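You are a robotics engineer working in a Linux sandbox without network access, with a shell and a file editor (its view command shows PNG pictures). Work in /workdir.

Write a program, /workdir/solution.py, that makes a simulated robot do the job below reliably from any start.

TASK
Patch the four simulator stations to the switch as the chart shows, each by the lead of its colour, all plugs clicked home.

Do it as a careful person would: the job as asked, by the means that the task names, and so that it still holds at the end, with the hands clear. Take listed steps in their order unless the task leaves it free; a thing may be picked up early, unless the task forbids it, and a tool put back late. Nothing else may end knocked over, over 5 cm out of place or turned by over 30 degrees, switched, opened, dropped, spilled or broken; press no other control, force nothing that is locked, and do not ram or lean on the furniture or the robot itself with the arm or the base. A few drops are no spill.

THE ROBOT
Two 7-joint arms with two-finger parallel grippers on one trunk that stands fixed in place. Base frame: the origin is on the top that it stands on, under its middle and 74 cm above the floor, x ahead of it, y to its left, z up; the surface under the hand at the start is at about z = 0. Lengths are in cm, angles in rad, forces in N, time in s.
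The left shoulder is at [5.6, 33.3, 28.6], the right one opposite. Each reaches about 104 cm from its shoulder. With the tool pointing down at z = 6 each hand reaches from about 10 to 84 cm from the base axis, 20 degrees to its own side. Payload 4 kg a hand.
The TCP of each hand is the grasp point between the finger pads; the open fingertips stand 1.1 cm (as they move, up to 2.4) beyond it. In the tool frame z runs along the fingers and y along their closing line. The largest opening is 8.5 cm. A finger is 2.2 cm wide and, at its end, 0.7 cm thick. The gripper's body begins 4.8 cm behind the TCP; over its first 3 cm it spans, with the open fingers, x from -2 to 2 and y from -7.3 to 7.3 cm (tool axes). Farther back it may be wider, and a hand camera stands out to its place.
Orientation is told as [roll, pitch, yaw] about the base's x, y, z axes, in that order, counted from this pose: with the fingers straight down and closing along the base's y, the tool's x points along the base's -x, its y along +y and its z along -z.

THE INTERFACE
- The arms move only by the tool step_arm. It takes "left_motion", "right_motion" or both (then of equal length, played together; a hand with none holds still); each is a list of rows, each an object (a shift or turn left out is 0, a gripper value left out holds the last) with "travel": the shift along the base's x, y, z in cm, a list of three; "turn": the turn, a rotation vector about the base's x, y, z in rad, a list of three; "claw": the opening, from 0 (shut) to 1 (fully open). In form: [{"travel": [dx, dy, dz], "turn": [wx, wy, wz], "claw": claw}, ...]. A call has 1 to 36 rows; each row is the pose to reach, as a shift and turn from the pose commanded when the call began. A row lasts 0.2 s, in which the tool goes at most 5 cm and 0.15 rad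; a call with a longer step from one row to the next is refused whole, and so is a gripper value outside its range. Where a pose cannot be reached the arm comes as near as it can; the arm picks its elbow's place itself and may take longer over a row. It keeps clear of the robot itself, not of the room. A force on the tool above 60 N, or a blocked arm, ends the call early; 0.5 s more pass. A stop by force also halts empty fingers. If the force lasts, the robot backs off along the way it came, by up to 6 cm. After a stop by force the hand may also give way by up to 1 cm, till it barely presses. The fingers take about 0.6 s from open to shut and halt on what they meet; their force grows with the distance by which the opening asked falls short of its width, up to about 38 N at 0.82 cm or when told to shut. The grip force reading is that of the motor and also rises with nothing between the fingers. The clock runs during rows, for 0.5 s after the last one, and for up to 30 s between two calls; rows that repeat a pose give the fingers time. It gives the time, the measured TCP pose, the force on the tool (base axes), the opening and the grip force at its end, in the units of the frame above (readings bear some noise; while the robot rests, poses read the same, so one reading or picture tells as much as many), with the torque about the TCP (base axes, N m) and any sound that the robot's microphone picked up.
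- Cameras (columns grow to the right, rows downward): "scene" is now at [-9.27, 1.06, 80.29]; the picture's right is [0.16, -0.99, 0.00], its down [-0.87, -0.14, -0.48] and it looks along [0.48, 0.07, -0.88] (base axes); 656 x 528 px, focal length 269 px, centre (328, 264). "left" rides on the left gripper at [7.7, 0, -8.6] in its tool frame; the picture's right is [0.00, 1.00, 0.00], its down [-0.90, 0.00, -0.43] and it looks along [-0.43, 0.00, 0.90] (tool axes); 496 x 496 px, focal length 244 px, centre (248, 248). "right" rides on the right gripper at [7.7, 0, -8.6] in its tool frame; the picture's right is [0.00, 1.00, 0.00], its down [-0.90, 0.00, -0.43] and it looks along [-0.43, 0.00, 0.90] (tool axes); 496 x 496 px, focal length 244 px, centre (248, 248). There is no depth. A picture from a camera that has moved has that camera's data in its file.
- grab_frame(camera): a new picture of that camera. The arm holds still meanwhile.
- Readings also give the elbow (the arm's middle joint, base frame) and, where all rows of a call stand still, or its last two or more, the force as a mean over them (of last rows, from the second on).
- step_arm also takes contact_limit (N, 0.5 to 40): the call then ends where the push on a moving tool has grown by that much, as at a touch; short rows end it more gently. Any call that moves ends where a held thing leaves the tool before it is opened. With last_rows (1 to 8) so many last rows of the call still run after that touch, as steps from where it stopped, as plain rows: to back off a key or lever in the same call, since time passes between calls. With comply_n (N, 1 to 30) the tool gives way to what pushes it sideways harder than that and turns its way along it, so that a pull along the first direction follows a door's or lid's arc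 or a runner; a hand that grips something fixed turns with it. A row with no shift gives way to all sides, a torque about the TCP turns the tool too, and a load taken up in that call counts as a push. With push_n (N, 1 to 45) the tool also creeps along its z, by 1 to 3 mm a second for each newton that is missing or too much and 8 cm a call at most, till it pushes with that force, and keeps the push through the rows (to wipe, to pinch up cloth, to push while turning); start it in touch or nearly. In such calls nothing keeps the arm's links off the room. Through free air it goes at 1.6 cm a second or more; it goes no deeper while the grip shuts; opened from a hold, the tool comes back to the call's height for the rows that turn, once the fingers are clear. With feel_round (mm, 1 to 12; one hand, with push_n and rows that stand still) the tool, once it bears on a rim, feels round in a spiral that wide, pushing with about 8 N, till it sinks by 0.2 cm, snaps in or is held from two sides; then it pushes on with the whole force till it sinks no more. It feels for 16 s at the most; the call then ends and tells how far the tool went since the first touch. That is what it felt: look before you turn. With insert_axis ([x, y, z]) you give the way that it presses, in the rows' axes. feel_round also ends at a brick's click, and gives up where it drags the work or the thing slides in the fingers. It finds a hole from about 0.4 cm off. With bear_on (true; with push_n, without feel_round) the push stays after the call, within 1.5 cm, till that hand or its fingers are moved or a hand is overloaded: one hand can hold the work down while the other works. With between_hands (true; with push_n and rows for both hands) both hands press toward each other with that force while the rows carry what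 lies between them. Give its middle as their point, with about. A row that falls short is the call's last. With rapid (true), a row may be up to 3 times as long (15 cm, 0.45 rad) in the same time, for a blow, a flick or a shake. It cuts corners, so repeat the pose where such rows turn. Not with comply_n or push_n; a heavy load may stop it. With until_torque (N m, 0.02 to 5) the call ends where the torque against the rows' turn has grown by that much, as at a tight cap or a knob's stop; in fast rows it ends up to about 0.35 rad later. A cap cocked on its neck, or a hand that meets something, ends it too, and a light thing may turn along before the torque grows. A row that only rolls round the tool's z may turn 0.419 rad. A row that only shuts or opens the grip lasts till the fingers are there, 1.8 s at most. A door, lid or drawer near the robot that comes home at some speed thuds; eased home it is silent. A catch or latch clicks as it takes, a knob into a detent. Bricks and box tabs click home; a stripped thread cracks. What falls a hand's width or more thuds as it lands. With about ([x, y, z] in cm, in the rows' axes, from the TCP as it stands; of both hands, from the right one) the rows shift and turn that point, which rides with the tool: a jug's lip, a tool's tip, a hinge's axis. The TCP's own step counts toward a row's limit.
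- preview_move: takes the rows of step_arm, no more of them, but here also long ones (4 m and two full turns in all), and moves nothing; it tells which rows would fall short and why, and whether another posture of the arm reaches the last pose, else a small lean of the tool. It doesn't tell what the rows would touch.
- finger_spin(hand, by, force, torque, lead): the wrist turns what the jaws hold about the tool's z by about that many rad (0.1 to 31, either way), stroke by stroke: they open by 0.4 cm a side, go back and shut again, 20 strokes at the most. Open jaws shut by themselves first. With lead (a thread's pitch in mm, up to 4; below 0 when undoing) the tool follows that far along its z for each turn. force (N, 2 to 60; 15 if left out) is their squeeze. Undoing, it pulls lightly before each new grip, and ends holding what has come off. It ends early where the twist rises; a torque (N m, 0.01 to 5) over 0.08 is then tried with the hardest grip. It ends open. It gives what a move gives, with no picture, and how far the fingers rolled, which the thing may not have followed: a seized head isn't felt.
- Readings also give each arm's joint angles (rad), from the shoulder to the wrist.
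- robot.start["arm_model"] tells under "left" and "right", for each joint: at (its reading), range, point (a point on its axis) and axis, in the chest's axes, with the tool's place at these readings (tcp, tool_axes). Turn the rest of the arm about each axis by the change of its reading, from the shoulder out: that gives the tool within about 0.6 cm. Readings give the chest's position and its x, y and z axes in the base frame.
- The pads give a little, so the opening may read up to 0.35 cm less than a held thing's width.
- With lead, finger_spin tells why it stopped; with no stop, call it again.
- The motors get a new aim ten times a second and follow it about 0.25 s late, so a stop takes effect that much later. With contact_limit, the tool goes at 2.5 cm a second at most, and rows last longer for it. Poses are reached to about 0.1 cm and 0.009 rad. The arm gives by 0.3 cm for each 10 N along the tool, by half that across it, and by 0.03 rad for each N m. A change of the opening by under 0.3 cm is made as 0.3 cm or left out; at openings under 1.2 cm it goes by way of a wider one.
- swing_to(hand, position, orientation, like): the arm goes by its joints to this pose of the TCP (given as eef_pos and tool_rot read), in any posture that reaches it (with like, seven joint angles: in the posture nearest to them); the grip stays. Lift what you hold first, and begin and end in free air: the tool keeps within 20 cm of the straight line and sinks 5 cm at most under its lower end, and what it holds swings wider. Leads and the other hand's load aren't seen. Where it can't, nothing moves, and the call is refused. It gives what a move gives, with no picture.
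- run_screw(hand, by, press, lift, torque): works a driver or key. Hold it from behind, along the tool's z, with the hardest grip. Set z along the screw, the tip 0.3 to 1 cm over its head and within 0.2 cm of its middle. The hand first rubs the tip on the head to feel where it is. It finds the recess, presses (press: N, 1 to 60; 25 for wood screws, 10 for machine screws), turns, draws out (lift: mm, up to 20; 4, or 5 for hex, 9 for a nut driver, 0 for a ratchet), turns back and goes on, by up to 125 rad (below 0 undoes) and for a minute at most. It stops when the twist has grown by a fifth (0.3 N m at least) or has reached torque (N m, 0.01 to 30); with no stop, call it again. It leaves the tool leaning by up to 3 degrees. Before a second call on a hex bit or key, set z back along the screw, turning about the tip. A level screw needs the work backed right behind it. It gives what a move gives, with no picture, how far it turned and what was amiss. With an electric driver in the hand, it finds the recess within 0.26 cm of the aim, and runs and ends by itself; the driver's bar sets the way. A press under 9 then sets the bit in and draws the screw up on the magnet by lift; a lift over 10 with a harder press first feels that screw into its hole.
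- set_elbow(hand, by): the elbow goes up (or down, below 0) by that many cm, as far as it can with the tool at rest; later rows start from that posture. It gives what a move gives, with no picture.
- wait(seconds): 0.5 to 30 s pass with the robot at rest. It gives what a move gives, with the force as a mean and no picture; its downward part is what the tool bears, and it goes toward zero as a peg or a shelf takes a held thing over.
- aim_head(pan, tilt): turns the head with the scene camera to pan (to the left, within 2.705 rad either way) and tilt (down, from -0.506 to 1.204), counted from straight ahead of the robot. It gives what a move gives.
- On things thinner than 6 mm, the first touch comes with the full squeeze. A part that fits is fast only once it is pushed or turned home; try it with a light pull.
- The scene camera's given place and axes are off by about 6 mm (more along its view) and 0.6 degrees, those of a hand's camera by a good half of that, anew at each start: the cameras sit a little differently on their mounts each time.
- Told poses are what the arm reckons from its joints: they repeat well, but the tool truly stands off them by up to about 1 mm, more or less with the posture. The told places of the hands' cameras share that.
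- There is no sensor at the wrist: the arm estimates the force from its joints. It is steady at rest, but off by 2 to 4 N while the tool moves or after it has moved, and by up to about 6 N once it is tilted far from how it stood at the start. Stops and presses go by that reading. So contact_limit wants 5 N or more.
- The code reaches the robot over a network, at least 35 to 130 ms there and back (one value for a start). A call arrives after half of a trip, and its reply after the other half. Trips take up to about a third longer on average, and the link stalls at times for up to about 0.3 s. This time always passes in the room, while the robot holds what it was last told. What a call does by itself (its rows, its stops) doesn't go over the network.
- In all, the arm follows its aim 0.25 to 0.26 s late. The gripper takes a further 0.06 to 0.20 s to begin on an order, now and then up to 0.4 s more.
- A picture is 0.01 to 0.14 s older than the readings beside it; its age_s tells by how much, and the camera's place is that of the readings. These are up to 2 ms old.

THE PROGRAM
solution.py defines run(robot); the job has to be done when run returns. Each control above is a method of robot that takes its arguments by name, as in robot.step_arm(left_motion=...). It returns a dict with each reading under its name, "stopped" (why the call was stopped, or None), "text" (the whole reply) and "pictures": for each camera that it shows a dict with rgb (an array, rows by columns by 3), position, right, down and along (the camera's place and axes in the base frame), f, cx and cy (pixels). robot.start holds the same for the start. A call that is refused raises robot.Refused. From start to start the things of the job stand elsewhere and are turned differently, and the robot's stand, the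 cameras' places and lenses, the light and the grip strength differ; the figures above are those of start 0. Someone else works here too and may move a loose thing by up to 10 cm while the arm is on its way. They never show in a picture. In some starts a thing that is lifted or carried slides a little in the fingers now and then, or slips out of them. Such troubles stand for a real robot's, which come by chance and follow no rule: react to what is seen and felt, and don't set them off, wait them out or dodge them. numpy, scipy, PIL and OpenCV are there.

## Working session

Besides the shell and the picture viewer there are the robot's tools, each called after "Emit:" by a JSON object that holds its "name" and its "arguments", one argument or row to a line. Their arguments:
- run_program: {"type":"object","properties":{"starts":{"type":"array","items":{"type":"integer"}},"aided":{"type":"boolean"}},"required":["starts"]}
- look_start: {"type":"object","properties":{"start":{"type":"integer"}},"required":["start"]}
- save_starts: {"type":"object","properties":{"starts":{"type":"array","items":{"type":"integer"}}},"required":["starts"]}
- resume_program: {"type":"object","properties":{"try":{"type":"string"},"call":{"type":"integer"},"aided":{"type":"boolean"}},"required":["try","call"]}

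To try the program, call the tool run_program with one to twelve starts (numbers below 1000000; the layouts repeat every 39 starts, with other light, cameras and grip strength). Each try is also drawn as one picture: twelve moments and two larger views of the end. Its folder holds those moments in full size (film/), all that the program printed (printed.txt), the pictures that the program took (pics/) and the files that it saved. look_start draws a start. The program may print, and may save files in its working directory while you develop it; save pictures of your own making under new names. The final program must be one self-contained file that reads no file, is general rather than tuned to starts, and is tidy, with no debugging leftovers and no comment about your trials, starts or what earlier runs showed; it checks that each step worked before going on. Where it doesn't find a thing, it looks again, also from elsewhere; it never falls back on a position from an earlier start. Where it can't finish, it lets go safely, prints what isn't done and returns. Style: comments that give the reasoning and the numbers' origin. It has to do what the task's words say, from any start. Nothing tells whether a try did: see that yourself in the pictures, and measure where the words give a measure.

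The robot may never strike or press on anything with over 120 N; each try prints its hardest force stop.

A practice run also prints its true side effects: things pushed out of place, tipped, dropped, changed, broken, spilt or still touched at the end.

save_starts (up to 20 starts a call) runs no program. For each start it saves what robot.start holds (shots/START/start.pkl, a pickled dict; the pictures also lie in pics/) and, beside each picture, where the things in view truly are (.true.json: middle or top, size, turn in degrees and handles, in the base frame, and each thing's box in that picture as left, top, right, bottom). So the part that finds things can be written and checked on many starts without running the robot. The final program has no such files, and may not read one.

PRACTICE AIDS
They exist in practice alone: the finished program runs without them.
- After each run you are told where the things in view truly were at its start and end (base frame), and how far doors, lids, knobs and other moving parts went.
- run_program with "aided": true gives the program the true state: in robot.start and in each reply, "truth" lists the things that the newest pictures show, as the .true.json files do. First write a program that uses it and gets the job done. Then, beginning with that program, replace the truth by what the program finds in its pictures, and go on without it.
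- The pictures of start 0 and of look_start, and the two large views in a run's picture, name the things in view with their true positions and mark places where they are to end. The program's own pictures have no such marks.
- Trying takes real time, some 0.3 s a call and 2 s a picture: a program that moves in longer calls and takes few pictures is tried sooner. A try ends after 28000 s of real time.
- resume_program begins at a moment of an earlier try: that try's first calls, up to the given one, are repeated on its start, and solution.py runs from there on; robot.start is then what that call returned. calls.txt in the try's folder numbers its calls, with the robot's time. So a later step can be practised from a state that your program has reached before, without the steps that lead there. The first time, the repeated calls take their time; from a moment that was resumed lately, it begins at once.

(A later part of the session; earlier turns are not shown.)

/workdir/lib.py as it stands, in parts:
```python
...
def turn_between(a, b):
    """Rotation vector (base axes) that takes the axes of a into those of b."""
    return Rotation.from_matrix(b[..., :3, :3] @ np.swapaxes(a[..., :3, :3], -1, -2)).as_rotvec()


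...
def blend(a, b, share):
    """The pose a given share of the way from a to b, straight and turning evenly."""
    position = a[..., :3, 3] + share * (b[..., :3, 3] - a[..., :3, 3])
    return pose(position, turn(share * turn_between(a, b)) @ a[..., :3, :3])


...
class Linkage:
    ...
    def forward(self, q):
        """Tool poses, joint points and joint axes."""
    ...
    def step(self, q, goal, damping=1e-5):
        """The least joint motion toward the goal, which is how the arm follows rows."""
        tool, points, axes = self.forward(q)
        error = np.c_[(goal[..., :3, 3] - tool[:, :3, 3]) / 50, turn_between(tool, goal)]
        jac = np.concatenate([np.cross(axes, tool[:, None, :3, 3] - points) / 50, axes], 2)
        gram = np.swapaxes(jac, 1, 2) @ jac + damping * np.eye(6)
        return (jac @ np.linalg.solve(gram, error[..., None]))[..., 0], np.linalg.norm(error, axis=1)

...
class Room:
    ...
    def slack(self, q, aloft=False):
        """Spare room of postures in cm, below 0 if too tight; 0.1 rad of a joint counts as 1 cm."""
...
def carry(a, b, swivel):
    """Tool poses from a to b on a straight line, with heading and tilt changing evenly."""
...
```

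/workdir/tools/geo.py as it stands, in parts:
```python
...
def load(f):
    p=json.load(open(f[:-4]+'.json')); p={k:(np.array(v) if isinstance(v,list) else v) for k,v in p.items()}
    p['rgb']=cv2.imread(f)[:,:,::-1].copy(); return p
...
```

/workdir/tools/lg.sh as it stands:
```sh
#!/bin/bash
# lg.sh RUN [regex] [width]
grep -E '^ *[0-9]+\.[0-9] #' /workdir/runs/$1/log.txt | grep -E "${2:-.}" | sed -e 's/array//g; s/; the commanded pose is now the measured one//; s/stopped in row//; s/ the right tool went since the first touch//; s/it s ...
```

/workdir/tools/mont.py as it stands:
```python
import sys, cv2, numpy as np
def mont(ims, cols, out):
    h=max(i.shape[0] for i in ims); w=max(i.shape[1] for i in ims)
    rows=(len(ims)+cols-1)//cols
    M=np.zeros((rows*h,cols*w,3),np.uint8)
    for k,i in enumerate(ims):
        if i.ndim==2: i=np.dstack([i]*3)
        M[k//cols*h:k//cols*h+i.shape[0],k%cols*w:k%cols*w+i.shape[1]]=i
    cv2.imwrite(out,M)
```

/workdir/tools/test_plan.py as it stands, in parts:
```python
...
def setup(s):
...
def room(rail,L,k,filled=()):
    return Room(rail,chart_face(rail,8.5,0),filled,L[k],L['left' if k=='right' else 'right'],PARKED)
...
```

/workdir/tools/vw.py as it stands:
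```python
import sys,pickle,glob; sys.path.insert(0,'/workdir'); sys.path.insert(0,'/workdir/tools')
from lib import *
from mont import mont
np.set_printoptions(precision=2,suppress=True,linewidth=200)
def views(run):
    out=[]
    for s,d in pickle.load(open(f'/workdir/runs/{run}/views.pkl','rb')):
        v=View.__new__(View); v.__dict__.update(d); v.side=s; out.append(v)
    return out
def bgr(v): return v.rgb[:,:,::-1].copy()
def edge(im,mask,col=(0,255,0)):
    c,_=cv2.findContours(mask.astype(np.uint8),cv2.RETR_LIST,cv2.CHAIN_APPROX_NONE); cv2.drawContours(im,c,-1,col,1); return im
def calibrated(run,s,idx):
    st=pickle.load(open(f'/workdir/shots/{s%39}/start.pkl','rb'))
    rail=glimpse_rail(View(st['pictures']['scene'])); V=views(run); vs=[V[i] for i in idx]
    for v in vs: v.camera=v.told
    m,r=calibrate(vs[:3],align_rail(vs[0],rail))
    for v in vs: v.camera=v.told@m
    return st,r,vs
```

View /workdir/v/a.png

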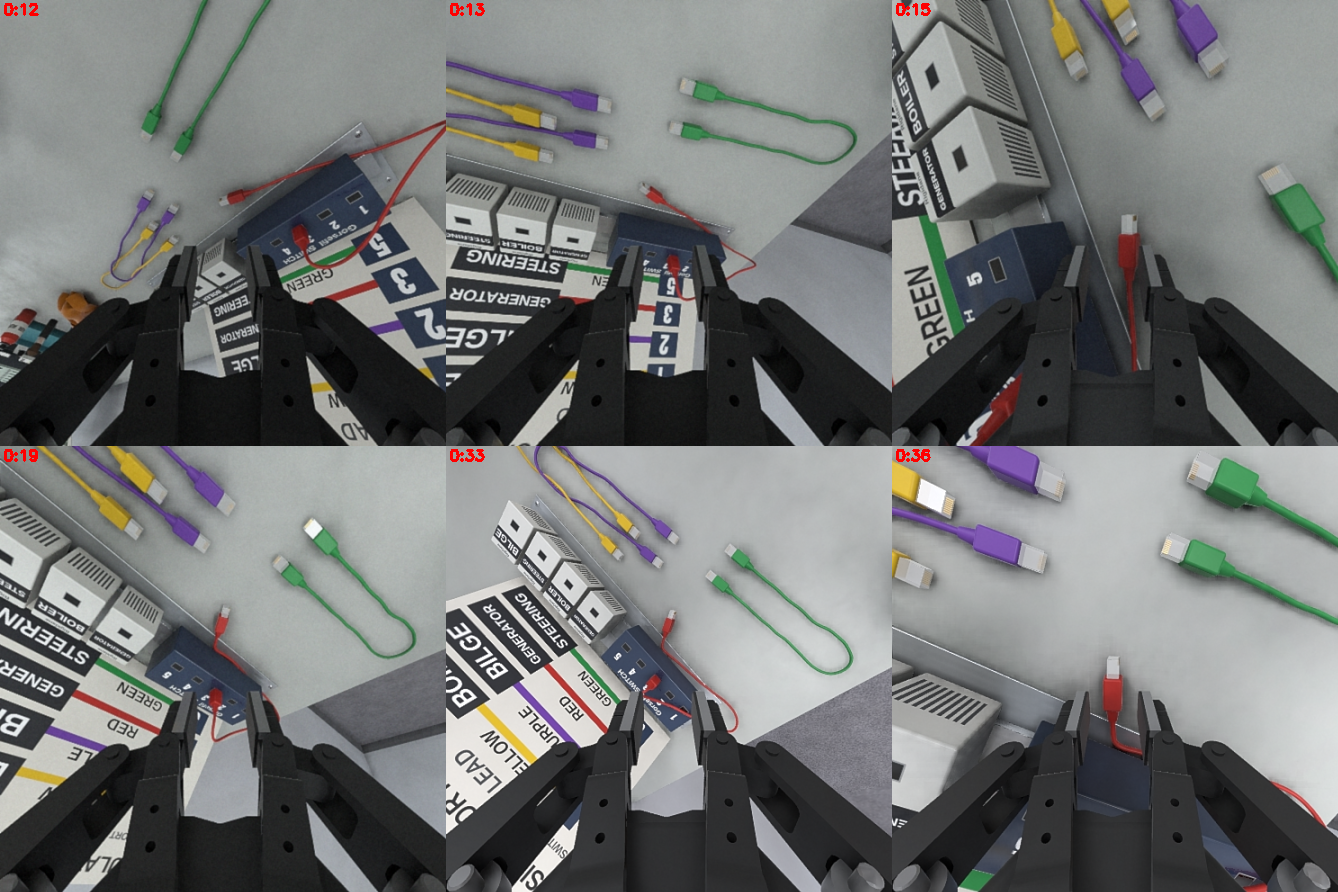

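```bash
cd /workdir && tools/lg.sh 013_start18 'swing|survey|blocked' 260 | head -20; cat > tools/t11.py <<'E'
from vw import *
from test_plan import setup
st,rail,L,plugs=setup(18)
J=pickle.load(open('/workdir/runs/013_start18/joints.pkl','rb'))
for n,name,j in J:
    if n in (108,109,110,111,112,228,229,230,231,232) and j['left'] is not None:
        print(n,name)
        for s in L:
            q=np.array(j[s]); T,P,_=L[s].forward(q[None]); print('   ',s,q,'tcp',T[0,:3,3],'z',T[0,:3,2],'wrist',P[0,5],'elbow',P[0,3])
print(rail[:3,3])
import json
for t in json.load(open('/workdir/shots/18/pics/000_scene.true.json'))['things']:
    if 'plug' not in t['name'] and 'lead' not in t['name']: print({k:v for k,v in t.items() if k not in('box',)})
E
cd tools && python t11.py
```

```text
 13.7 #9 v3 survey right [36.71 11.08] (1.0s)
 120.7 #72 v22 survey left [36.57 11.04] (1.1s)
 199.6 #111 v30 swing_to {'hand': 'right'} stopped (right hand): the arm was blocked (hand on something outside) [] []
 199.6 #111 v30 SETBACK in look_for : the right arm was stopped: stopped (right hand): the arm was blocked (hand on something outside) mis 0.12
 404.9 #230 v62 swing_to {'hand': 'left'} stopped (left hand): the arm was blocked (hand on something outside) [] []
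 404.9 #230 v62 SETBACK in look_for : the left arm was stopped: stopped (left hand): the arm was blocked (hand on something outside) mis 0.10
 407.4 #232 v62 swing_to {'hand': 'left'} stopped (left hand): the arm was blocked (hand on something outside) [] []
 407.4 #232 v62 SETBACK in look_for : the left arm was stopped: stopped (left hand): the arm was blocked (hand on something outside) mis 0.10
 409.9 #234 v62 swing_to {'hand': 'left'} stopped (left hand): the arm was blocked (hand on something outside) [] []
 409.9 #234 v62 SETBACK in look_for : the left arm was stopped: stopped (left hand): the arm was blocked (hand on something outside) mis 0.10
 412.5 #236 v62 swing_to {'hand': 'left'} stopped (left hand): the arm was blocked (hand on something outside) [] []
 412.5 #236 v62 SETBACK in look_for : the left arm was stopped: stopped (left hand): the arm was blocked (hand on something outside) mis 0.10
 416.0 #238 v62 swing_to {'hand': 'left'} stopped (left hand): the arm was blocked (hand on something outside) [] []
 416.0 #238 v62 SETBACK in look_for : the left arm was stopped: stopped (left hand): the arm was blocked (hand on something outside) mis 0.10
 436.0 #246 v64 SETBACK in come_over : a swing was refused: it found no way there; nothing moved mis 0.10
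 483.0 #270 v70 step_arm FEEL 5 (left hand): the arm was blocked (arm near the robot's body) ['the left tool went since the first touch: [-0.05, -0.01, -0.47]'] [([-0.9, -0.9, 4.3])]
108 swing_to
    left [-0.63  0.41 -1.05  1.62 -2.62 -1.38 -1.34] tcp [46.1  33.9  29.19] z [ 0.02  0.16 -0.99] wrist [45.6  28.84 59.72] elbow [18.8 43.4 67.3]
    right [-1.57  0.43 -0.94  1.5  -2.77 -1.38 -1.78] tcp [ 30.6  -67.84  30.62] z [-0.01 -0.02 -1.  ] wrist [ 30.87 -67.24  61.56] elbow [  5.17 -50.    67.07]
109 swing_to
    left [-1.57  0.43 -0.94  1.5  -2.77 -1.39 -1.25] tcp [30.56 67.81 30.61] z [-0.01  0.01 -1.  ] wrist [30.88 67.34 61.55] elbow [ 5.22 50.03 67.05]
    right [-1.57  0.43 -0.94  1.5  -2.77 -1.38 -1.78] tcp [ 30.6  -67.84  30.62] z [-0.01 -0.02 -1.  ] wrist [ 30.87 -67.24  61.56] elbow [  5.17 -50.    67.07]
110 swing_to
    left [-1.57  0.43 -0.94  1.5  -2.77 -1.39 -1.25] tcp [30.53 67.86 30.61] z [-0.01  0.02 -1.  ] wrist [30.88 67.34 61.55] elbow [ 5.22 50.03 67.05]
    right [-0.75  0.4  -0.74  1.62 -1.87 -0.66 -0.81] tcp [ 67.22 -57.3   39.52] z [ 0.66 -0.48 -0.58] wrist [ 46.81 -42.35  57.35] elbow [ 17.14 -44.3   67.56]
111 swing_to
    left [-1.57  0.43 -0.94  1.5  -2.77 -1.39 -1.25] tcp [30.53 67.86 30.61] z [-0.01  0.02 -1.  ] wrist [30.88 67.34 61.55] elbow [ 5.22 50.03 67.05]
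    right [-0.61  0.39 -0.72  1.66 -1.71 -0.78 -0.62] tcp [ 67.61 -53.28  40.14] z [ 0.66 -0.54 -0.52] wrist [ 47.08 -36.72  56.33] elbow [ 18.33 -42.44  67.7 ]
112 step_arm
    left [-1.57  0.43 -0.94  1.5  -2.77 -1.39 -1.25] tcp [30.56 67.81 30.61] z [-0.01  0.01 -1.  ] wrist [30.88 67.34 61.55] elbow [ 5.22 50.03 67.05]
    right [-0.62  0.4  -0.71  1.66 -1.7  -0.77 -0.63] tcp [ 67.64 -54.57  39.38] z [ 0.65 -0.54 -0.53] wrist [ 47.47 -37.72  55.73] elbow [ 18.76 -42.91  67.44]
228 swing_to
    left [-1.57  0.43 -0.93  1.5  -2.78 -1.39 -1.25] tcp [30.63 67.82 30.59] z [-0.01  0.02 -1.  ] wrist [30.93 67.33 61.53] elbow [ 5.29 49.99 67.06]
    right [-0.92  0.42 -1.31  1.67 -2.56 -1.3  -1.47] tcp [ 47.31 -36.24  30.95] z [ 0.14 -0.11 -0.98] wrist [ 42.89 -32.9   61.4 ] elbow [ 15.32 -46.83  67.23]
229 swing_to
    left [-1.57  0.43 -0.93  1.5  -2.78 -1.39 -1.25] tcp [30.63 67.82 30.59] z [-0.01  0.02 -1.  ] wrist [30.93 67.33 61.53] elbow [ 5.29 49.99 67.06]
    right [-1.63  0.48 -1.06  1.5  -2.71 -1.41 -1.49] tcp [ 30.54 -67.89  30.62] z [-0.01 -0.01 -1.  ] wrist [ 30.78 -67.51  61.57] elbow [  4.01 -51.7   66.23]
230 swing_to
    left [-0.94  0.4  -1.01  1.67 -1.83 -0.62 -0.26] tcp [67.22 53.08 41.11] z [ 0.74  0.37 -0.56] wrist [44.35 41.48 58.44] elbow [14.65 46.27 67.57]
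    right [-1.63  0.47 -1.06  1.5  -2.71 -1.41 -1.49] tcp [ 30.59 -67.92  30.65] z [-0.01 -0.01 -1.  ] wrist [ 30.79 -67.48  61.6 ] elbow [  4.01 -51.67  66.25]
231 step_arm
    left [-0.95  0.41 -1.01  1.67 -1.83 -0.61 -0.25] tcp [67.26 53.65 40.78] z [ 0.74  0.37 -0.56] wrist [44.43 42.14 58.23] elbow [14.7  46.65 67.42]
    right [-1.63  0.47 -1.06  1.5  -2.71 -1.41 -1.49] tcp [ 30.61 -67.84  30.65] z [-0.01 -0.01 -1.  ] wrist [ 30.86 -67.43  61.6 ] elbow [  4.05 -51.67  66.25]
232 swing_to
    left [-0.88  0.39 -1.    1.71 -1.67 -0.7  -0.15] tcp [67.08 52.36 41.47] z [ 0.74  0.44 -0.52] wrist [44.3  38.82 57.46] elbow [15.33 45.56 67.64]
    right [-1.63  0.47 -1.06  1.5  -2.71 -1.41 -1.49] tcp [ 30.59 -67.92  30.65] z [-0.01 -0.01 -1.  ] wrist [ 30.79 -67.48  61.6 ] elbow [  4.01 -51.67  66.25]
[36.7  10.95  0.  ]
{'name': 'patch chart', 'centre': [56.3, 2.0, 13.3], 'size': [42.0, 19.3, 26.5], 'yaw': -88.0, 'tilt': 0, 'foot_top_z': [0.0, 26.5]}
```

```bash
cd /workdir && sed -n '108,113p;228,233p' runs/013_start18/calls.txt | cut -c1-420
```

```text
108 191.1 s swing_to
109 194.2 s swing_to
110 197.8 s swing_to
111 199.6 s swing_to
112 200.8 s step_arm
113 204.1 s swing_to
228 398.5 s swing_to
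229 401.1 s swing_to
230 404.9 s swing_to
231 405.7 s step_arm
232 407.4 s swing_to
233 408.2 s step_arm
```

```bash
cd /workdir && tools/lg.sh 013_start18 . 220 | grep -E '#(24[3-7]|26[5-9]|27[0-9]) '; cat > tools/t11.py <<'E'
from vw import *
from test_plan import setup, room
st,rail,L,plugs=setup(18)
J=pickle.load(open('/workdir/runs/013_start18/joints.pkl','rb'))
for n,name,j in J:
    if n in (243,244,245,247,267,268,269,270,271) and j['left'] is not None:
        print(n,name)
        for s in ['left']:
            q=np.array(j[s]); T,P,_=L[s].forward(q[None]); print('   ',s,q,'tcp',T[0,:3,3],'z',T[0,:3,2],'wrist',P[0,5],'elbow',P[0,3], room(rail,L,s).slack(q[None]))
print(L['left'].points, L['left'].low, L['left'].high)
E
cd tools && python t11.py; cd ..; grep -h "near the robot\|robot's body\|itself" runs/*/log.txt runs/*/printed.txt | cut -c1-300 | sort | uniq | head
```

```text
 426.8 #244 v64 look_for yellow ['[25.61 1.79 0.66] nose[-0.05 1. -0. ] roll0', '[29.8 2.01 0.66] nose[-0.04 1. -0. ] roll0'] T[(([25.6, 2.5, 0.7]), 3, 90, 1.3), (([29.8, 2.7, 0.7]), 3, 90, 1.3)] (1.5s)
 426.8 #244 v64 ranked_routes 15: left port 6 lean 46 roll 0.00 cost 1.3 [-1. -0.] swivel 1.5 (1.3s)
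 436.0 #246 v64 SETBACK in come_over : a swing was refused: it found no way there; nothing moved mis 0.10
 472.8 #266 v69 check_hold tip[-0.1 -0.03 0.38] lean46.2 mis 0.09 at [25.58 2.66 9.13] T[(([25.6, 2.6, 9.2]), 3, 90, 9.8)]
 478.1 #268 v70 check_hold tip[-0.08 -0.04 0.38] lean46.2 mis 0.12 at [32.5 -1.72 8.46] T[(([32.5, -1.7, 8.6]), 91, 1, 10.4)]
 483.0 #270 v70 step_arm FEEL 5 (left hand): the arm was blocked (arm near the robot's body) ['the left tool went since the first touch: [-0.05, -0.01, -0.47]'] [([-0.9, -0.9, 4.3])]
 484.4 #271 v70 SETBACK in push_home : the yellow plug did not click home mis 0.12
243 swing_to
    left [ 0.72  0.69 -1.06  1.71  0.81  1.48  0.73] tcp [22.73 -2.72 19.94] z [ 0.27  0.24 -0.93] wrist [ 14.52 -10.05  48.87] elbow [26.24 16.26 61.48] [4.64]
245 swing_to
    left [ 0.78  0.74 -1.24  1.02 -0.8   1.29  0.44] tcp [-10.02 -19.37  66.49] z [-0.99 -0.11 -0.01] wrist [ 20.76 -16.08  66.66] elbow [26.61 14.09 60.05] [6.47]
247 step_arm
    left [ 0.78  0.74 -1.24  1.02 -0.8   1.29  0.44] tcp [-10.02 -19.37  66.49] z [-0.99 -0.11 -0.01] wrist [ 20.76 -16.08  66.66] elbow [26.61 14.09 60.05] [6.47]
267 step_arm
    left [ 2.03  0.75  0.73  2.21 -2.15 -0.39 -2.42] tcp [30.44 -1.74 10.86] z [ 0.72 -0.   -0.69] wrist [ 8.09 -1.57 32.27] elbow [-6.14  6.66 59.06] [-3.39]
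269 step_arm
    left [ 1.93  0.77  0.78  2.2  -2.07 -0.3  -2.39] tcp [34.63 -1.78 10.84] z [ 0.72 -0.   -0.7 ] wrist [12.39 -1.63 32.36] elbow [-3.82  5.05 58.46] [-3.3]
270 step_arm
    left [ 1.91  0.81  0.73  2.2  -1.93 -0.32 -2.58] tcp [34.64 -1.78  9.44] z [ 0.73  0.   -0.68] wrist [11.98 -1.76 30.52] elbow [-3.58  3.75 57.27] [-4.3]
271 step_arm
    left [ 1.89  0.74  0.7   2.19 -1.97 -0.38 -2.5 ] tcp [34.49 -1.83 11.16] z [ 0.73 -0.   -0.68] wrist [11.88 -1.77 32.29] elbow [-2.45  5.52 59.31] [-2.11]
[[ 6.02 32.99 15.74]
 [ 5.66 33.38 28.57]
 [12.28 40.38 47.29]
 [19.1  46.38 66.27]
 [36.4  35.35 62.59]
 [45.31 29.98 60.58]
 [45.32 29.96 43.83]] [-3.05 -2.2  -3.05  0.03 -3.05 -2.04 -3.05] [3.05 2.2  3.05 2.53 3.05 2.04 3.05]
 483.0 #270 v70     step_arm {'push_n': 20, 'feel_round': 4, 'insert_axis': [0, 0, -1]} stopped in row 5 (left hand): the arm was blocked (arm near the robot's body); the commanded pose is now the measured one ['the left tool went since the first touch: [-0.05, -0.01, -0.47]'] [array([-0.9, -0.9,  4
PREV [24, 0, 3] [5, 0, 3] {'stopped': None, 'text': "right hand would fall short: row 12, 13, 14, 15, 16, 17 (row 12: the arm would meet the robot's body; short by 0.8 cm and 0.0 rad; no clear posture reaches the last pose from here; it does with the tool turned by [-0.367, 0.367, 0.0] rad about the
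PREV [24, 0, 3] [5, 0, 3] {'stopped': None, 'text': "right hand would fall short: row 12, 13, 14, 15, 16, 17 (row 12: the arm would meet the robot's body; short by 1.1 cm and 0.0 rad; no clear posture reaches the last pose from here)", 'right hand would fall short': "row 12, 13, 14, 15, 16, 17 (row 
```

```bash
cd /workdir && cat > tools/t12.py <<'E'
from vw import *
from test_plan import setup, room
for s in (0,1,13,18):
    st,rail,L,plugs=setup(s)
    J=[j for j in pickle.load(open(f'/workdir/runs/013_start{s}/joints.pkl','rb')) if j[2]['left'] is not None and j[1]!='preview_move']
    for a,b in zip(J,J[1:]):
        if b[1]!='step_arm': continue
        for k in L:
            q0,q1=np.array(a[2][k]),np.array(b[2][k]); A,B=L[k].forward(np.array([q0,q1]))[0]
            ang=np.linalg.norm(turn_between(A,B))
            if ang>0.7:
                q=q0[None].copy(); way=[A]+carry(A,B,0.0); m=9
                for u,v in zip(way,way[1:]):
                    for t in np.linspace(0,1,8)[1:]:
                        g=blend(u,v,t)
                        for _ in range(2): q+=L[k].step(q,g)[0]
                        m=min(m,abs(q[0,5]))
                R=room(rail,L,k)
                print(s,b[0],k,'ang %.1f'%ang,'q0',q0,'q1',q1,'err',q[0]-q1,'minq5 %.2f'%m,'slack pred %.1f act %.1f'%(R.slack(q)[0],R.slack(q1[None])[0]))
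E
cd tools && python t12.py | sed 's/  */ /g' | cut -c1-230
```

```text
0 28 right ang 2.0 q0 [ 0.78 1.21 -1.15 1. 0.96 1.78 2.94] q1 [ 1.32 1.12 -0.39 1.6 1.63 1.54 0.47] err [-0.09 0.05 -0.16 -0. 0.09 0.13 0.01] minq5 0.90 slack pred 2.8 act 3.8
0 52 right ang 1.7 q0 [ 0.9 1.19 -0.95 0.93 1.06 1.83 2.65] q1 [ 1.24 1.06 -0.45 2.09 1.66 1.61 0.07] err [-0.07 0.04 -0.1 -0. 0.03 0.09 0.01] minq5 1.09 slack pred 0.3 act 0.3
0 57 right ang 1.7 q0 [ 1.19 1.06 -0.35 2.17 1.82 1.6 0.02] q1 [ 0.92 1.24 -0.8 0.99 1. 1.66 2.62] err [ 0.02 -0.02 0.08 0. -0.07 -0.04 0.03] minq5 0.82 slack pred 3.0 act 2.8
0 169 right ang 2.2 q0 [ 1.03 1.12 -0.88 1.05 -2.36 -1.77 -0.07] q1 [ 1.74 0.93 0.33 1.9 -1.83 -0.86 -2.71] err [-0.32 -0.01 -0.47 -0.01 0.19 -0.34 -0.07] minq5 0.50 slack pred 1.8 act -1.6
0 295 right ang 2.1 q0 [-0.12 0.56 -0.84 2.31 -0.09 0.18 1.13] q1 [ 1.48 0.86 -0.03 2.3 1.65 1.11 -0.02] err [ 0. -0. 0.01 0. -0. -0. -0. ] minq5 0.24 slack pred 1.3 act 1.3
0 327 left ang 1.0 q0 [ 0.54 0.9 -1.02 1.73 1.1 1.4 2.46] q1 [ 0.46 0.97 -0.97 1.81 0.78 0.97 1.75] err [-0.01 0.01 -0.02 -0. 0.02 0.01 -0.02] minq5 0.99 slack pred 6.2 act 6.2
0 352 right ang 2.3 q0 [-0.1 1.09 -0.95 1.77 0.06 1.1 2.05] q1 [ 1.35 0.62 0.47 1.75 -0.4 0.75 -0.12] err [-0.01 -0. -0.01 -0. 0.01 -0. -0.01] minq5 0.19 slack pred 6.8 act 6.8
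0 353 right ang 2.2 q0 [ 1.35 0.62 0.47 1.75 -0.4 0.75 -0.12] q1 [ 1.17 0.78 0.49 1.74 -1.53 0.72 -1.2 ] err [ 0.01 0. 0.02 0. -0.01 0.01 0. ] minq5 0.73 slack pred 6.9 act 6.9
0 358 right ang 1.5 q0 [ 1.04 0.81 0.44 1.7 -1.61 0.78 -1.06] q1 [ 1.23 0.81 0.53 1.4 -0.59 1.15 -0.72] err [ 0.01 0. 0.02 0. -0.02 0.01 0.01] minq5 0.81 slack pred 7.9 act 8.0
0 359 right ang 1.7 q0 [ 1.23 0.81 0.53 1.4 -0.59 1.15 -0.72] q1 [ 0.44 0.49 -0.47 2.19 -0.4 0.2 1.05] err [ 0.01 -0. 0.01 0. -0.03 0. 0.03] minq5 0.20 slack pred 2.4 act 2.4
0 360 right ang 1.4 q0 [ 0.44 0.49 -0.47 2.19 -0.4 0.2 1.05] q1 [-0.07 1.23 -0.88 1.76 0.15 1. 2.08] err [-0.01 0.01 -0.02 -0. 0.02 0. -0.02] minq5 0.17 slack pred 6.7 act 6.7
0 377 right ang 2.2 q0 [ 0.07 1.03 -0.83 1.76 -0.07 1.11 1.96] q1 [ 1.27 0.58 0.35 1.81 -0.43 0.66 -0.1 ] err [ 0. 0. 0.01 0. -0.01 0. 0. ] minq5 0.27 slack pred 6.2 act 6.2
0 378 right ang 2.2 q0 [ 1.27 0.58 0.35 1.81 -0.43 0.66 -0.1 ] q1 [ 1.12 0.75 0.41 1.75 -1.51 0.65 -1.19] err [ 0.01 0. 0.01 0. -0.01 0.01 0. ] minq5 0.66 slack pred 6.8 act 6.8
0 401 right ang 1.9 q0 [-0.3 0.99 -0.97 2.19 -0.48 0.31 2.07] q1 [ 0.51 0.85 -0.93 1.63 -2.27 -1.03 1.57] err [ 0. -0.01 0.01 0. -0.01 0.01 0.01] minq5 0.02 slack pred 6.7 act 6.8
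0 402 right ang 1.8 q0 [ 0.51 0.85 -0.93 1.63 -2.27 -1.03 1.57] q1 [ 0.32 0.87 -0.77 1.79 -2.6 -0.17 0.31] err [ 0.03 -0.02 0.06 0. -0.26 0.02 0.24] minq5 0.15 slack pred 1.0 act 3.6
0 407 right ang 1.9 q0 [ 0.19 0.99 -0.95 1.65 -2.51 -0.36 0.39] q1 [ 0.43 0.94 -1.15 1.69 -2.04 -1.15 1.49] err [-0. 0.01 -0.01 -0. 0.01 -0.01 -0.01] minq5 0.44 slack pred 7.4 act 7.4
0 408 right ang 1.8 q0 [ 0.43 0.94 -1.15 1.69 -2.04 -1.15 1.49] q1 [-0.23 1.16 -0.83 2.18 -0.76 0.21 2.5 ] err [-0.03 0.04 -0.06 -0. 0.3 -0.04 -0.29] minq5 0.02 slack pred 2.6 act 2.5
0 426 right ang 1.8 q0 [-0.3 1.01 -0.98 2.17 -0.42 0.31 2.09] q1 [1.39 0.86 0.03 1.42 0.83 0.92 1.23] err [ 0.01 -0. 0.03 0. -0.02 -0.01 0.01] minq5 0.35 slack pred 4.1 act 4.1
0 431 right ang 1.0 q0 [1.38 0.88 0.07 1.42 0.9 0.89 1.19] q1 [ 0.67 0.7 -0.41 1.61 0.12 0.83 1.51] err [ 0.01 -0. 0.02 0. -0.02 -0. 0.01] minq5 0.83 slack pred 8.2 act 8.2
0 432 right ang 0.9 q0 [ 0.67 0.7 -0.41 1.61 0.12 0.83 1.51] q1 [-0.27 1.23 -0.91 2.15 -0.29 0.17 2.13] err [-0.01 0.01 -0.02 -0. 0.11 -0. -0.11] minq5 0.16 slack pred 2.8 act 2.8
0 449 right ang 1.3 q0 [ 0.26 0.97 -0.73 1.48 0.02 1.25 2.23] q1 [ 1.36 0.85 -0.01 1.45 0.89 0.91 1.16] err [-0. 0. -0. -0. 0. 0. -0.] minq5 0.86 slack pred 4.4 act 4.4
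1 43 left ang 2.2 q0 [-1.57 1.39 -1.12 2.31 0.28 0.64 1.78] q1 [ 0.19 0.48 -0.83 2.4 1.45 0.69 0.92] err [-0. 0. -0. -0. 0. 0. -0.] minq5 0.65 slack pred 0.3 act 0.3
1 89 right ang 1.3 q0 [ 0.64 1.42 -1.29 0.84 0.52 1.74 1.89] q1 [ 1.02 1.1 -0.79 1.09 1.27 1.34 1.24] err [ 0. -0. 0.01 0. -0.01 -0.01 0. ] minq5 1.33 slack pred 4.9 act 4.9
1 94 right ang 1.3 q0 [ 0.99 1.1 -0.77 1.02 1.25 1.32 1.36] q1 [ 0.64 1.51 -1.24 0.85 0.56 1.66 1.96] err [ 0. -0. 0. 0. -0. -0. 0.] minq5 1.32 slack pred 2.8 act 2.8
1 111 right ang 2.2 q0 [ 0.35 1.06 -0.96 1.51 0.15 0.93 1.59] q1 [ 1.29 0.82 0.27 1.29 -0.19 1.01 -0.52] err [-0.01 -0. -0.01 -0. 0.01 -0. -0.01] minq5 0.40 slack pred 9.4 act 9.4
1 112 right ang 2.1 q0 [ 1.29 0.82 0.27 1.29 -0.19 1.01 -0.52] q1 [ 1.14 0.82 0.38 1.48 -1.03 0.71 -1.75] err [ 0. 0. 0.01 0. -0. 0. 0. ] minq5 0.71 slack pred 9.5 act 9.5
1 145 left ang 1.7 q0 [-1.08 1.23 -1.24 2.06 0.46 1.31 1.93] q1 [ 0.67 0.69 -0.78 2.25 1.57 1.09 0.51] err [-0. 0. -0.01 -0. 0. 0. -0. ] minq5 0.82 slack pred 1.8 act 1.8
1 147 left ang 1.7 q0 [ 0.67 0.69 -0.78 2.25 1.57 1.09 0.51] q1 [-1.03 1.34 -1.08 2.05 0.58 1.2 1.98] err [ 0.01 -0.01 0.01 0. -0.01 -0.01 0.02] minq5 0.75 slack pred 3.8 act 3.8
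1 164 left ang 1.6 q0 [-0.92 1.44 -1.45 1.98 0.6 1.56 1.78] q1 [ 0.53 0.85 -1.04 2.23 1.6 1.33 0.53] err [-0.01 0.01 -0.01 -0. 0. 0.01 0. ] minq5 1.11 slack pred 2.0 act 2.0
1 166 left ang 1.6 q0 [ 0.53 0.85 -1.04 2.23 1.6 1.33 0.53] q1 [-0.91 1.54 -1.3 1.98 0.74 1.48 1.84] err [ 0.01 -0.05 0.05 0. -0.03 -0.04 0.05] minq5 1.03 slack pred 4.5 act 4.5
1 185 left ang 1.6 q0 [-0.84 1.09 -1.21 2.06 0.49 1.33 2.06] q1 [ 0.85 0.74 -0.67 2.28 1.63 1.21 0.34] err [-0.01 0.01 -0.02 -0. 0. 0.01 0. ] minq5 0.76 slack pred 1.5 act 1.5
1 187 left ang 1.6 q0 [ 0.85 0.74 -0.67 2.28 1.63 1.21 0.34] q1 [-0.77 1.22 -1.05 2.06 0.62 1.2 2.06] err [ 0.01 -0.02 0.03 0. -0.02 -0.02 0.03] minq5 0.68 slack pred 3.7 act 3.7
1 204 left ang 1.6 q0 [-0.83 1.34 -1.34 1.97 0.56 1.54 1.93] q1 [ 0.58 0.78 -0.95 2.24 1.59 1.24 0.51] err [-0. 0. -0. -0. 0. 0. 0.] minq5 0.98 slack pred 1.9 act 1.9
1 209 left ang 1.6 q0 [ 0.54 0.78 -0.9 2.2 1.64 1.22 0.58] q1 [-0.79 1.43 -1.18 1.96 0.68 1.42 1.99] err [ 0.02 -0.04 0.05 0. -0.03 -0.04 0.05] minq5 0.90 slack pred 4.7 act 4.7
1 228 left ang 1.6 q0 [-0.76 1.16 -1.29 2.04 0.56 1.42 2.04] q1 [ 0.79 0.79 -0.77 2.28 1.64 1.29 0.34] err [-0. 0. -0. -0. 0. 0. 0.] minq5 0.83 slack pred 1.5 act 1.5
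1 230 left ang 1.6 q0 [ 0.79 0.79 -0.77 2.28 1.64 1.29 0.34] q1 [-0.71 1.29 -1.14 2.05 0.7 1.31 2.03] err [ 0.02 -0.04 0.05 0. -0.03 -0.04 0.05] minq5 0.76 slack pred 3.8 act 3.8
1 247 left ang 1.6 q0 [-0.65 1.43 -1.44 1.96 0.62 1.66 1.86] q1 [ 0.51 0.87 -1.09 2.24 1.61 1.38 0.52] err [ 0. -0. 0. 0. -0. -0. -0.] minq5 1.16 slack pred 1.9 act 1.9
1 249 left ang 1.6 q0 [ 0.51 0.87 -1.09 2.24 1.61 1.38 0.52] q1 [-0.64 1.54 -1.3 1.94 0.77 1.59 1.92] err [ 0.01 -0.04 0.04 0. -0.02 -0.04 0.04] minq5 1.10 slack pred 3.9 act 3.5
1 267 left ang 1.6 q0 [-0.56 1.19 -1.16 1.96 0.49 1.5 2.16] q1 [ 0.7 0.68 -0.74 2.23 1.53 1.06 0.55] err [-0.01 0.01 -0.02 -0. 0. 0.01 -0. ] minq5 0.80 slack pred 2.0 act 2.0
1 269 left ang 1.6 q0 [ 0.7 0.68 -0.74 2.23 1.53 1.06 0.55] q1 [-0.51 1.3 -1.02 1.95 0.61 1.38 2.19] err [ 0.01 -0.02 0.03 0. -0.02 -0.02 0.03] minq5 0.74 slack pred 4.8 act 4.8
1 296 right ang 2.1 q0 [ 0.3 0.76 -0.76 1.97 0.67 0.1 0.14] q1 [ 1.06 0.9 -0.59 1.96 1.6 1.36 0.43] err [ 0.01 -0.01 0.01 0. -0. -0.01 -0. ] minq5 0.21 slack pred 4.7 act 4.7
1 317 right ang 1.9 q0 [ 0.07 1.03 -1.06 1.9 0.37 0.31 0.96] q1 [ 1.19 0.94 0.24 1.01 -0.26 1.22 -0.8 ] err [ 0.01 0. 0.01 0. -0.01 0. 0.01] minq5 0.12 slack pred 7.2 act 7.2
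1 318 right ang 1.9 q0 [ 1.19 0.94 0.24 1.01 -0.26 1.22 -0.8 ] q1 [ 0.89 0.89 -0.07 1.51 -1.42 0.42 -1.23] err [-0.01 0. -0.01 -0. 0.01 -0.01 -0. ] minq5 0.41 slack pred 9.2 act 9.2
1 323 right ang 2.0 q0 [ 0.84 0.92 -0.07 1.45 -1.38 0.46 -1.22] q1 [ 1.21 0.9 0.22 1.1 -0.2 1.13 -0.71] err [ 0.01 0. 0.02 0. -0.01 0. 0.01] minq5 0.52 slack pred 8.1 act 8.1
1 324 right ang 1.8 q0 [ 1.21 0.9 0.22 1.1 -0.2 1.13 -0.71] q1 [ 0.13 1.15 -0.93 1.92 0.42 0.17 1.01] err [-0.02 0.03 -0.04 -0. 0.23 0.02 -0.21] minq5 0.00 slack pred 5.2 act 5.1
1 342 right ang 1.6 q0 [ 0.92 0.58 -0.15 2.3 0.2 -0.49 0.05] q1 [ 1.4 0.98 0.68 1.08 -0.61 1.26 -0.92] err [ 0.01 0.01 0.03 0. -0.02 0.01 0.01] minq5 0.01 slack pred 6.8 act 6.8
1 343 right ang 1.6 q0 [ 1.4 0.98 0.68 1.08 -0.61 1.26 -0.92] q1 [ 1.18 0.91 0.44 1.52 -1.66 0.72 -1.24] err [ 0. 0. 0. 0. -0. 0. -0.] minq5 0.72 slack pred 9.1 act 9.1
1 348 right ang 1.6 q0 [ 1.09 0.95 0.41 1.44 -1.63 0.76 -1.23] q1 [ 1.39 0.96 0.64 1.08 -0.56 1.25 -0.94] err [ 0.01 0.01 0.03 0. -0.02 0.01 0.01] minq5 0.79 slack pred 6.9 act 6.9
1 349 right ang 1.6 q0 [ 1.39 0.96 0.64 1.08 -0.56 1.25 -0.94] q1 [ 0.96 0.81 -0.1 2.31 0.16 -0.73 0.1 ] err [ 0.07 -0.01 0.1 0. 0.07 -0.01 -0.1 ] minq5 0.02 slack pred 1.2 act 1.2
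1 450 right ang 1.8 q0 [-0.4 1.11 -0.93 2.14 -0.48 0.47 2.24] q1 [ 1.33 1.05 -0.06 0.92 0.63 1.12 1.53] err [ 0. -0. 0.01 0. -0.01 -0. 0. ] minq5 0.49 slack pred 4.0 act 4.0
1 471 right ang 1.4 q0 [ 0.65 0.97 -0.36 1.36 -0.07 1.57 2.62] q1 [1.58 0.54 0.62 2.22 0.65 0.26 1.46] err [-0.04 -0.01 -0.06 -0. 0.1 0.02 -0.09] minq5 0.28 slack pred 2.1 act 2.1
13 28 right ang 2.0 q0 [ 0.84 1.18 -1.19 1.17 0.92 1.73 2.74] q1 [ 1.56 1.18 -0.33 1.38 1.45 1.6 0.57] err [-0.09 0.04 -0.17 -0. 0.12 0.12 -0.01] minq5 0.97 slack pred 2.2 act 2.8
13 33 right ang 1.2 q0 [ 1.53 1.19 -0.28 1.35 1.47 1.58 0.57] q1 [ 0.8 0.81 -0.92 1.82 1.3 0.89 1.54] err [ 0.07 -0.06 0.14 0. -0.08 -0.1 0.04] minq5 0.79 slack pred 6.1 act 6.1
13 34 right ang 1.0 q0 [ 0.8 0.81 -0.92 1.82 1.3 0.89 1.54] q1 [ 0.85 1.26 -1.1 1.21 0.96 1.59 2.72] err [ 0.01 -0.02 0.05 0. -0.04 -0.03 0.02] minq5 0.90 slack pred 2.1 act 2.3
13 51 right ang 1.7 q0 [ 0.74 1.01 -1.12 1.45 0.9 1.4 2.42] q1 [ 1.63 1.17 -0.22 1.36 1.37 1.53 0.61] err [-0.1 0.03 -0.19 -0. 0.13 0.13 -0.02] minq5 0.94 slack pred 2.8 act 1.7
13 56 right ang 1.8 q0 [ 1.63 1.23 -0.13 1.31 1.41 1.56 0.56] q1 [ 0.78 1.07 -0.98 1.51 0.93 1.24 2.4 ] err [ 0.04 -0.06 0.12 0. -0.1 -0.07 0.06] minq5 0.65 slack pred 4.9 act 5.5
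13 73 right ang 1.5 q0 [ 0.79 1.2 -0.99 0.96 0.56 1.74 2.43] q1 [ 1.36 0.78 -0.4 1.93 1.27 1.18 0.5 ] err [ 0.01 -0. 0.02 0. -0.01 -0.01 0. ] minq5 0.84 slack pred 2.6 act 2.6
13 78 right ang 1.5 q0 [ 1.28 0.73 -0.38 1.97 1.33 1.11 0.52] q1 [ 0.79 1.28 -0.96 1. 0.62 1.63 2.43] err [ 0. -0. 0.01 0. -0. -0. 0. ] minq5 0.77 slack pred 3.1 act 3.1
13 124 right ang 1.5 q0 [ 0.53 1.15 -0.89 1.18 0.19 1.46 2.22] q1 [ 1.59 0.73 -0.07 1.95 1.14 0.97 0.57] err [-0.01 0. -0.02 -0. 0.01 0.01 -0. ] minq5 0.72 slack pred 2.4 act 2.4
13 129 right ang 1.5 q0 [ 1.5 0.69 -0.05 2.01 1.27 0.88 0.57] q1 [ 0.53 1.25 -0.85 1.2 0.24 1.35 2.26] err [-0.01 0.01 -0.03 -0. 0.03 0. -0.02] minq5 0.64 slack pred 5.1 act 5.1
13 146 right ang 1.8 q0 [ 0.93 0.95 -0.85 1.47 0.91 1.57 2.53] q1 [ 1.6 1.17 -0.28 1.36 1.41 1.57 0.6 ] err [ 0. -0. 0. 0. -0. -0. 0.] minq5 1.00 slack pred 2.6 act 2.7
13 151 right ang 1.0 q0 [ 1.61 1.25 -0.17 1.34 1.47 1.6 0.55] q1 [ 1.08 0.75 -0.62 1.81 1.23 0.98 1.38] err [ 0. -0. 0.01 0. -0. -0. 0. ] minq5 0.98 slack pred 6.2 act 6.2
13 152 right ang 1.0 q0 [ 1.08 0.75 -0.62 1.81 1.23 0.98 1.38] q1 [ 0.96 1.05 -0.77 1.52 0.97 1.43 2.47] err [ 0.01 -0.01 0.01 0. -0.01 -0.01 0.01] minq5 0.98 slack pred 4.3 act 4.3
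13 169 right ang 1.6 q0 [ 0.45 1.03 -1.13 1.52 0.6 1.22 1.63] q1 [ 1.58 1.17 -0.31 1.37 1.44 1.59 0.57] err [-0. 0. -0.01 -0. 0. 0. -0. ] minq5 1.08 slack pred 2.8 act 2.8
13 174 right ang 1.6 q0 [ 1.54 1.19 -0.27 1.37 1.48 1.58 0.58] q1 [ 0.47 1.13 -1.04 1.58 0.67 1.07 1.62] err [-0.01 0.01 -0.02 -0. 0.02 0.01 -0.02] minq5 0.99 slack pred 8.6 act 8.5
13 191 right ang 1.9 q0 [ 0.98 1.2 -1.05 0.99 0.68 1.77 2.49] q1 [ 1.52 1. -0.34 1.68 1.37 1.44 0.45] err [ 0. -0. 0.01 0. -0. -0. 0. ] minq5 0.89 slack pred 4.0 act 4.0
13 213 right ang 1.4 q0 [ 1.04 1.33 -0.63 0.65 -0.02 1.92 2.31] q1 [ 1.04 0.56 -0.2 1.82 0.02 0.77 1.38] err [-0. 0. -0. -0. 0. 0. -0.] minq5 0.77 slack pred 6.1 act 6.1
13 214 right ang 1.3 q0 [ 1.04 0.56 -0.2 1.82 0.02 0.77 1.38] q1 [1.31 0.88 0.28 1.41 0.08 1.48 0.48] err [ 0. 0. 0. 0. -0. -0. 0.] minq5 0.78 slack pred 4.7 act 4.7
13 255 left ang 2.1 q0 [ 0.95 1.08 -0.81 1.35 0.59 1.78 2.83] q1 [1.75 0.61 0.27 2.35 1.37 0.67 0.32] err [-0.31 0. -0.42 -0.01 0.06 0.24 -0.06] minq5 0.45 slack pred 0.9 act 0.8
13 350 left ang 1.8 q0 [ 0.56 1.17 -1.15 1.63 0.49 1.57 2.18] q1 [ 1.29 0.79 -0.5 1.96 1.31 1.23 0.46] err [-0.01 0. -0.01 -0. 0. 0.01 -0. ] minq5 0.83 slack pred 2.1 act 2.1
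13 352 left ang 1.8 q0 [ 1.29 0.79 -0.5 1.96 1.31 1.23 0.46] q1 [ 0.59 1.28 -1.05 1.64 0.58 1.46 2.21] err [-0. 0. -0.01 -0. 0.01 0. -0.01] minq5 0.77 slack pred 4.8 act 4.9
13 369 left ang 1.8 q0 [ 0.71 1.18 -1.11 1.49 0.48 1.64 2.23] q1 [ 1.32 0.77 -0.46 1.96 1.29 1.19 0.47] err [-0. 0. -0.01 -0. 0. 0. -0. ] minq5 0.82 slack pred 2.1 act 2.1
13 371 left ang 1.8 q0 [ 1.32 0.77 -0.46 1.96 1.29 1.19 0.47] q1 [ 0.74 1.28 -1.02 1.5 0.55 1.52 2.27] err [-0.01 0.01 -0.02 -0. 0.01 0.01 -0.01] minq5 0.76 slack pred 4.2 act 4.2
13 388 left ang 1.6 q0 [ 0.64 1.01 -1.11 1.71 0.51 1.38 2.13] q1 [ 1.35 0.76 -0.41 1.98 1.29 1.16 0.46] err [-0. 0. -0. -0. 0. 0. -0.] minq5 0.77 slack pred 1.9 act 1.9
13 390 left ang 1.6 q0 [ 1.35 0.76 -0.41 1.98 1.29 1.16 0.46] q1 [ 0.69 1.11 -1. 1.74 0.59 1.25 2.13] err [-0.01 0.02 -0.03 -0. 0.02 0.01 -0.02] minq5 0.72 slack pred 6.8 act 6.9
13 407 left ang 1.5 q0 [ 0.61 0.94 -1.12 1.8 0.53 1.28 2.13] q1 [ 1.42 0.74 -0.31 1.97 1.25 1.1 0.49] err [-0.05 0.02 -0.08 -0. 0.03 0.05 -0.02] minq5 0.74 slack pred 2.0 act 2.0
13 429 left ang 0.8 q0 [ 0.39 0.55 -0.96 2.19 0.44 0.71 1.44] q1 [ 0.37 0.79 -0.95 2.32 0.9 0.72 1.9 ] err [ 0.01 -0.01 0.02 0. -0.02 -0.02 0.02] minq5 0.70 slack pred 1.1 act 1.1
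13 447 left ang 2.2 q0 [ 0.15 1.01 -1.02 1.85 0.29 1.25 2.09] q1 [ 0.89 0.69 -0.11 2.08 0.53 1.17 0.17] err [-0.07 0.01 -0.1 -0. 0.04 0.03 -0.06] minq5 0.57 slack pred 3.6 act 3.6
13 452 left ang 1.3 q0 [ 0.85 0.75 -0.07 1.96 0.56 1.26 0.23] q1 [ 0.14 0.33 -0.78 2.4 0.4 0.58 1.29] err [ 0.13 -0.04 0.17 0. -0.11 -0.02 0.12] minq5 0.56 slack pred 0.3 act 0.4
13 453 left ang 1.1 q0 [ 0.14 0.33 -0.78 2.4 0.4 0.58 1.29] q1 [ 0.19 1.16 -0.95 1.87 0.41 1.13 2.07] err [-0. 0. -0.01 -0. 0.01 0. -0.01] minq5 0.57 slack pred 5.6 act 5.6
13 470 left ang 1.6 q0 [-0.45 0.89 -1.04 2.4 -0.03 0.45 1.6 ] q1 [ 0.8 0.69 -0.24 2.08 0.58 1.21 0.08] err [-0. 0. -0. -0. 0. 0. -0.] minq5 0.45 slack pred 3.5 act 3.5
13 475 left ang 1.6 q0 [ 0.75 0.75 -0.2 1.96 0.61 1.29 0.18] q1 [-0.33 1.07 -0.83 2.42 0.07 0.24 1.67] err [-0.05 0.06 -0.09 -0. 0.37 0.02 -0.39] minq5 0.25 slack pred 0.1 act 0.1
13 493 left ang 1.6 q0 [-0.48 0.98 -1.09 2.36 0.09 0.51 1.28] q1 [ 0.71 0.72 -0.37 2.06 0.62 1.26 0.02] err [-0. 0. -0. -0. 0. 0. -0.] minq5 0.52 slack pred 3.7 act 3.7
13 498 left ang 1.6 q0 [ 0.69 0.8 -0.32 1.93 0.65 1.37 0.11] q1 [-0.37 1.13 -0.87 2.37 0.17 0.33 1.37] err [-0.04 0.05 -0.07 -0. 0.24 0.02 -0.25] minq5 0.35 slack pred 0.6 act 0.6
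18 29 right ang 2.2 q0 [ 0.96 1.12 -0.94 1.02 -2.3 -1.69 0.01] q1 [ 1.72 1.09 0.09 1.59 -1.86 -1.25 -2.63] err [-0.18 0.02 -0.3 -0.01 0.17 -0.21 -0.05] minq5 0.58 slack pred 2.7 act -1.3
18 92 left ang 1.4 q0 [-1.09 1.7 -1.66 2.4 -1.99 -0.85 -2.12] q1 [-0.33 1.32 -1.76 2.14 -1.99 -1.36 -1.52] err [ 0. 0. -0. 0. 0. -0. -0.] minq5 0.87 slack pred 2.9 act 2.9
18 93 left ang 1.4 q0 [-0.33 1.32 -1.76 2.14 -1.99 -1.36 -1.52] q1 [-0.49 1.64 -1.9 2.37 -1.55 -1.22 -0.33] err [-0. -0.01 0.01 -0. -0. 0.01 0. ] minq5 1.21 slack pred 0.6 act 0.6
18 127 right ang 2.1 q0 [ 0.98 1.1 -0.97 1.12 -2.37 -1.65 -0.28] q1 [ 1.67 1.02 -0. 1.85 -1.77 -1.27 -2.84] err [-0.16 0.02 -0.24 -0.01 0.1 -0.19 -0.03] minq5 0.62 slack pred 0.8 act 0.0
18 132 right ang 1.1 q0 [ 1.64 1.02 0.07 1.93 -1.59 -1.22 -2.96] q1 [ 1.03 0.58 -0.43 2.02 -1.91 -0.53 -1.67] err [ 0.12 -0.03 0.17 0. -0.1 0.08 0.07] minq5 0.42 slack pred 4.1 act 4.1
18 133 right ang 1.1 q0 [ 1.03 0.58 -0.43 2.02 -1.91 -0.53 -1.67] q1 [ 0.99 1.19 -0.91 1.18 -2.33 -1.51 -0.3 ] err [ 0.02 -0.03 0.08 0. -0.06 0.03 0.04] minq5 0.53 slack pred 1.8 act 1.8
18 193 right ang 1.7 q0 [ 0.94 1.23 -0.97 0.92 -2.75 -1.69 -0.99] q1 [ 1.46 0.83 -0.18 1.88 -1.81 -1.13 -2.67] err [-0.01 0. -0.01 -0. 0. -0.01 -0. ] minq5 0.86 slack pred 2.9 act 2.9
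18 214 right ang 1.3 q0 [ 0.38 1.37 -1.26 1.24 -2.73 -1.48 -1.28] q1 [ 0.47 0.53 -0.86 2.33 -1.81 -0.81 -2.37] err [ 0. -0. 0. 0. -0. 0. 0.] minq5 0.79 slack pred 1.0 act 1.0
18 219 right ang 1.4 q0 [ 0.47 0.54 -0.79 2.28 -1.77 -0.85 -2.32] q1 [ 0.39 1.47 -1.2 1.23 -2.67 -1.41 -1.22] err [ 0. -0.01 0.02 0. -0.02 0.01 0.02] minq5 0.81 slack pred 2.7 act 2.9
18 267 left ang 2.1 q0 [ 0.89 1.03 -0.63 1.32 -2.58 -1.76 -0.1 ] q1 [ 2.03 0.75 0.73 2.21 -2.15 -0.39 -2.42] err [-0.26 -0.09 -0.38 -0.01 0.25 -0.24 -0.24] minq5 0.33 slack pred 2.2 act -3.4
18 272 left ang 1.2 q0 [ 1.89 0.74 0.7 2.19 -1.97 -0.38 -2.5 ] q1 [ 0.51 0.62 -0.7 1.9 -2.62 -0.85 -0.68] err [ 0.1 -0.04 0.15 0. -0.12 0.04 0.11] minq5 0.24 slack pred 2.1 act 3.3
18 273 left ang 1.0 q0 [ 0.51 0.62 -0.7 1.9 -2.62 -0.85 -0.68] q1 [ 0.88 1.18 -0.66 1.32 -2.49 -1.67 -0.17] err [ 0.01 -0.01 0.02 0. -0.01 0.01 0.01] minq5 0.88 slack pred 2.8 act 2.8
18 290 left ang 1.3 q0 [ 1.06 0.88 -0.87 1.79 -2.44 -1.51 -0.2 ] q1 [ 0.69 0.54 -0.7 2.06 -2.42 -0.62 -0.85] err [-0. 0. -0. -0. 0. -0. -0.] minq5 0.62 slack pred 3.7 act 3.7
18 291 left ang 1.3 q0 [ 0.69 0.54 -0.7 2.06 -2.42 -0.62 -0.85] q1 [ 1.83 0.86 0.37 1.83 -2.12 -0.81 -2.43] err [-0.21 -0.02 -0.31 -0.01 0.18 -0.19 -0.12] minq5 0.40 slack pred 2.8 act -3.7
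18 311 left ang 1.6 q0 [ 0.82 1.04 -0.67 1.33 -2.77 -1.7 -0.4 ] q1 [-1.2 1.26 -1.38 2.24 -2.44 -0.66 1.04] err [-0. 0. -0. -0. 0.01 -0. -0.01] minq5 0.34 slack pred 1.9 act 1.9
```

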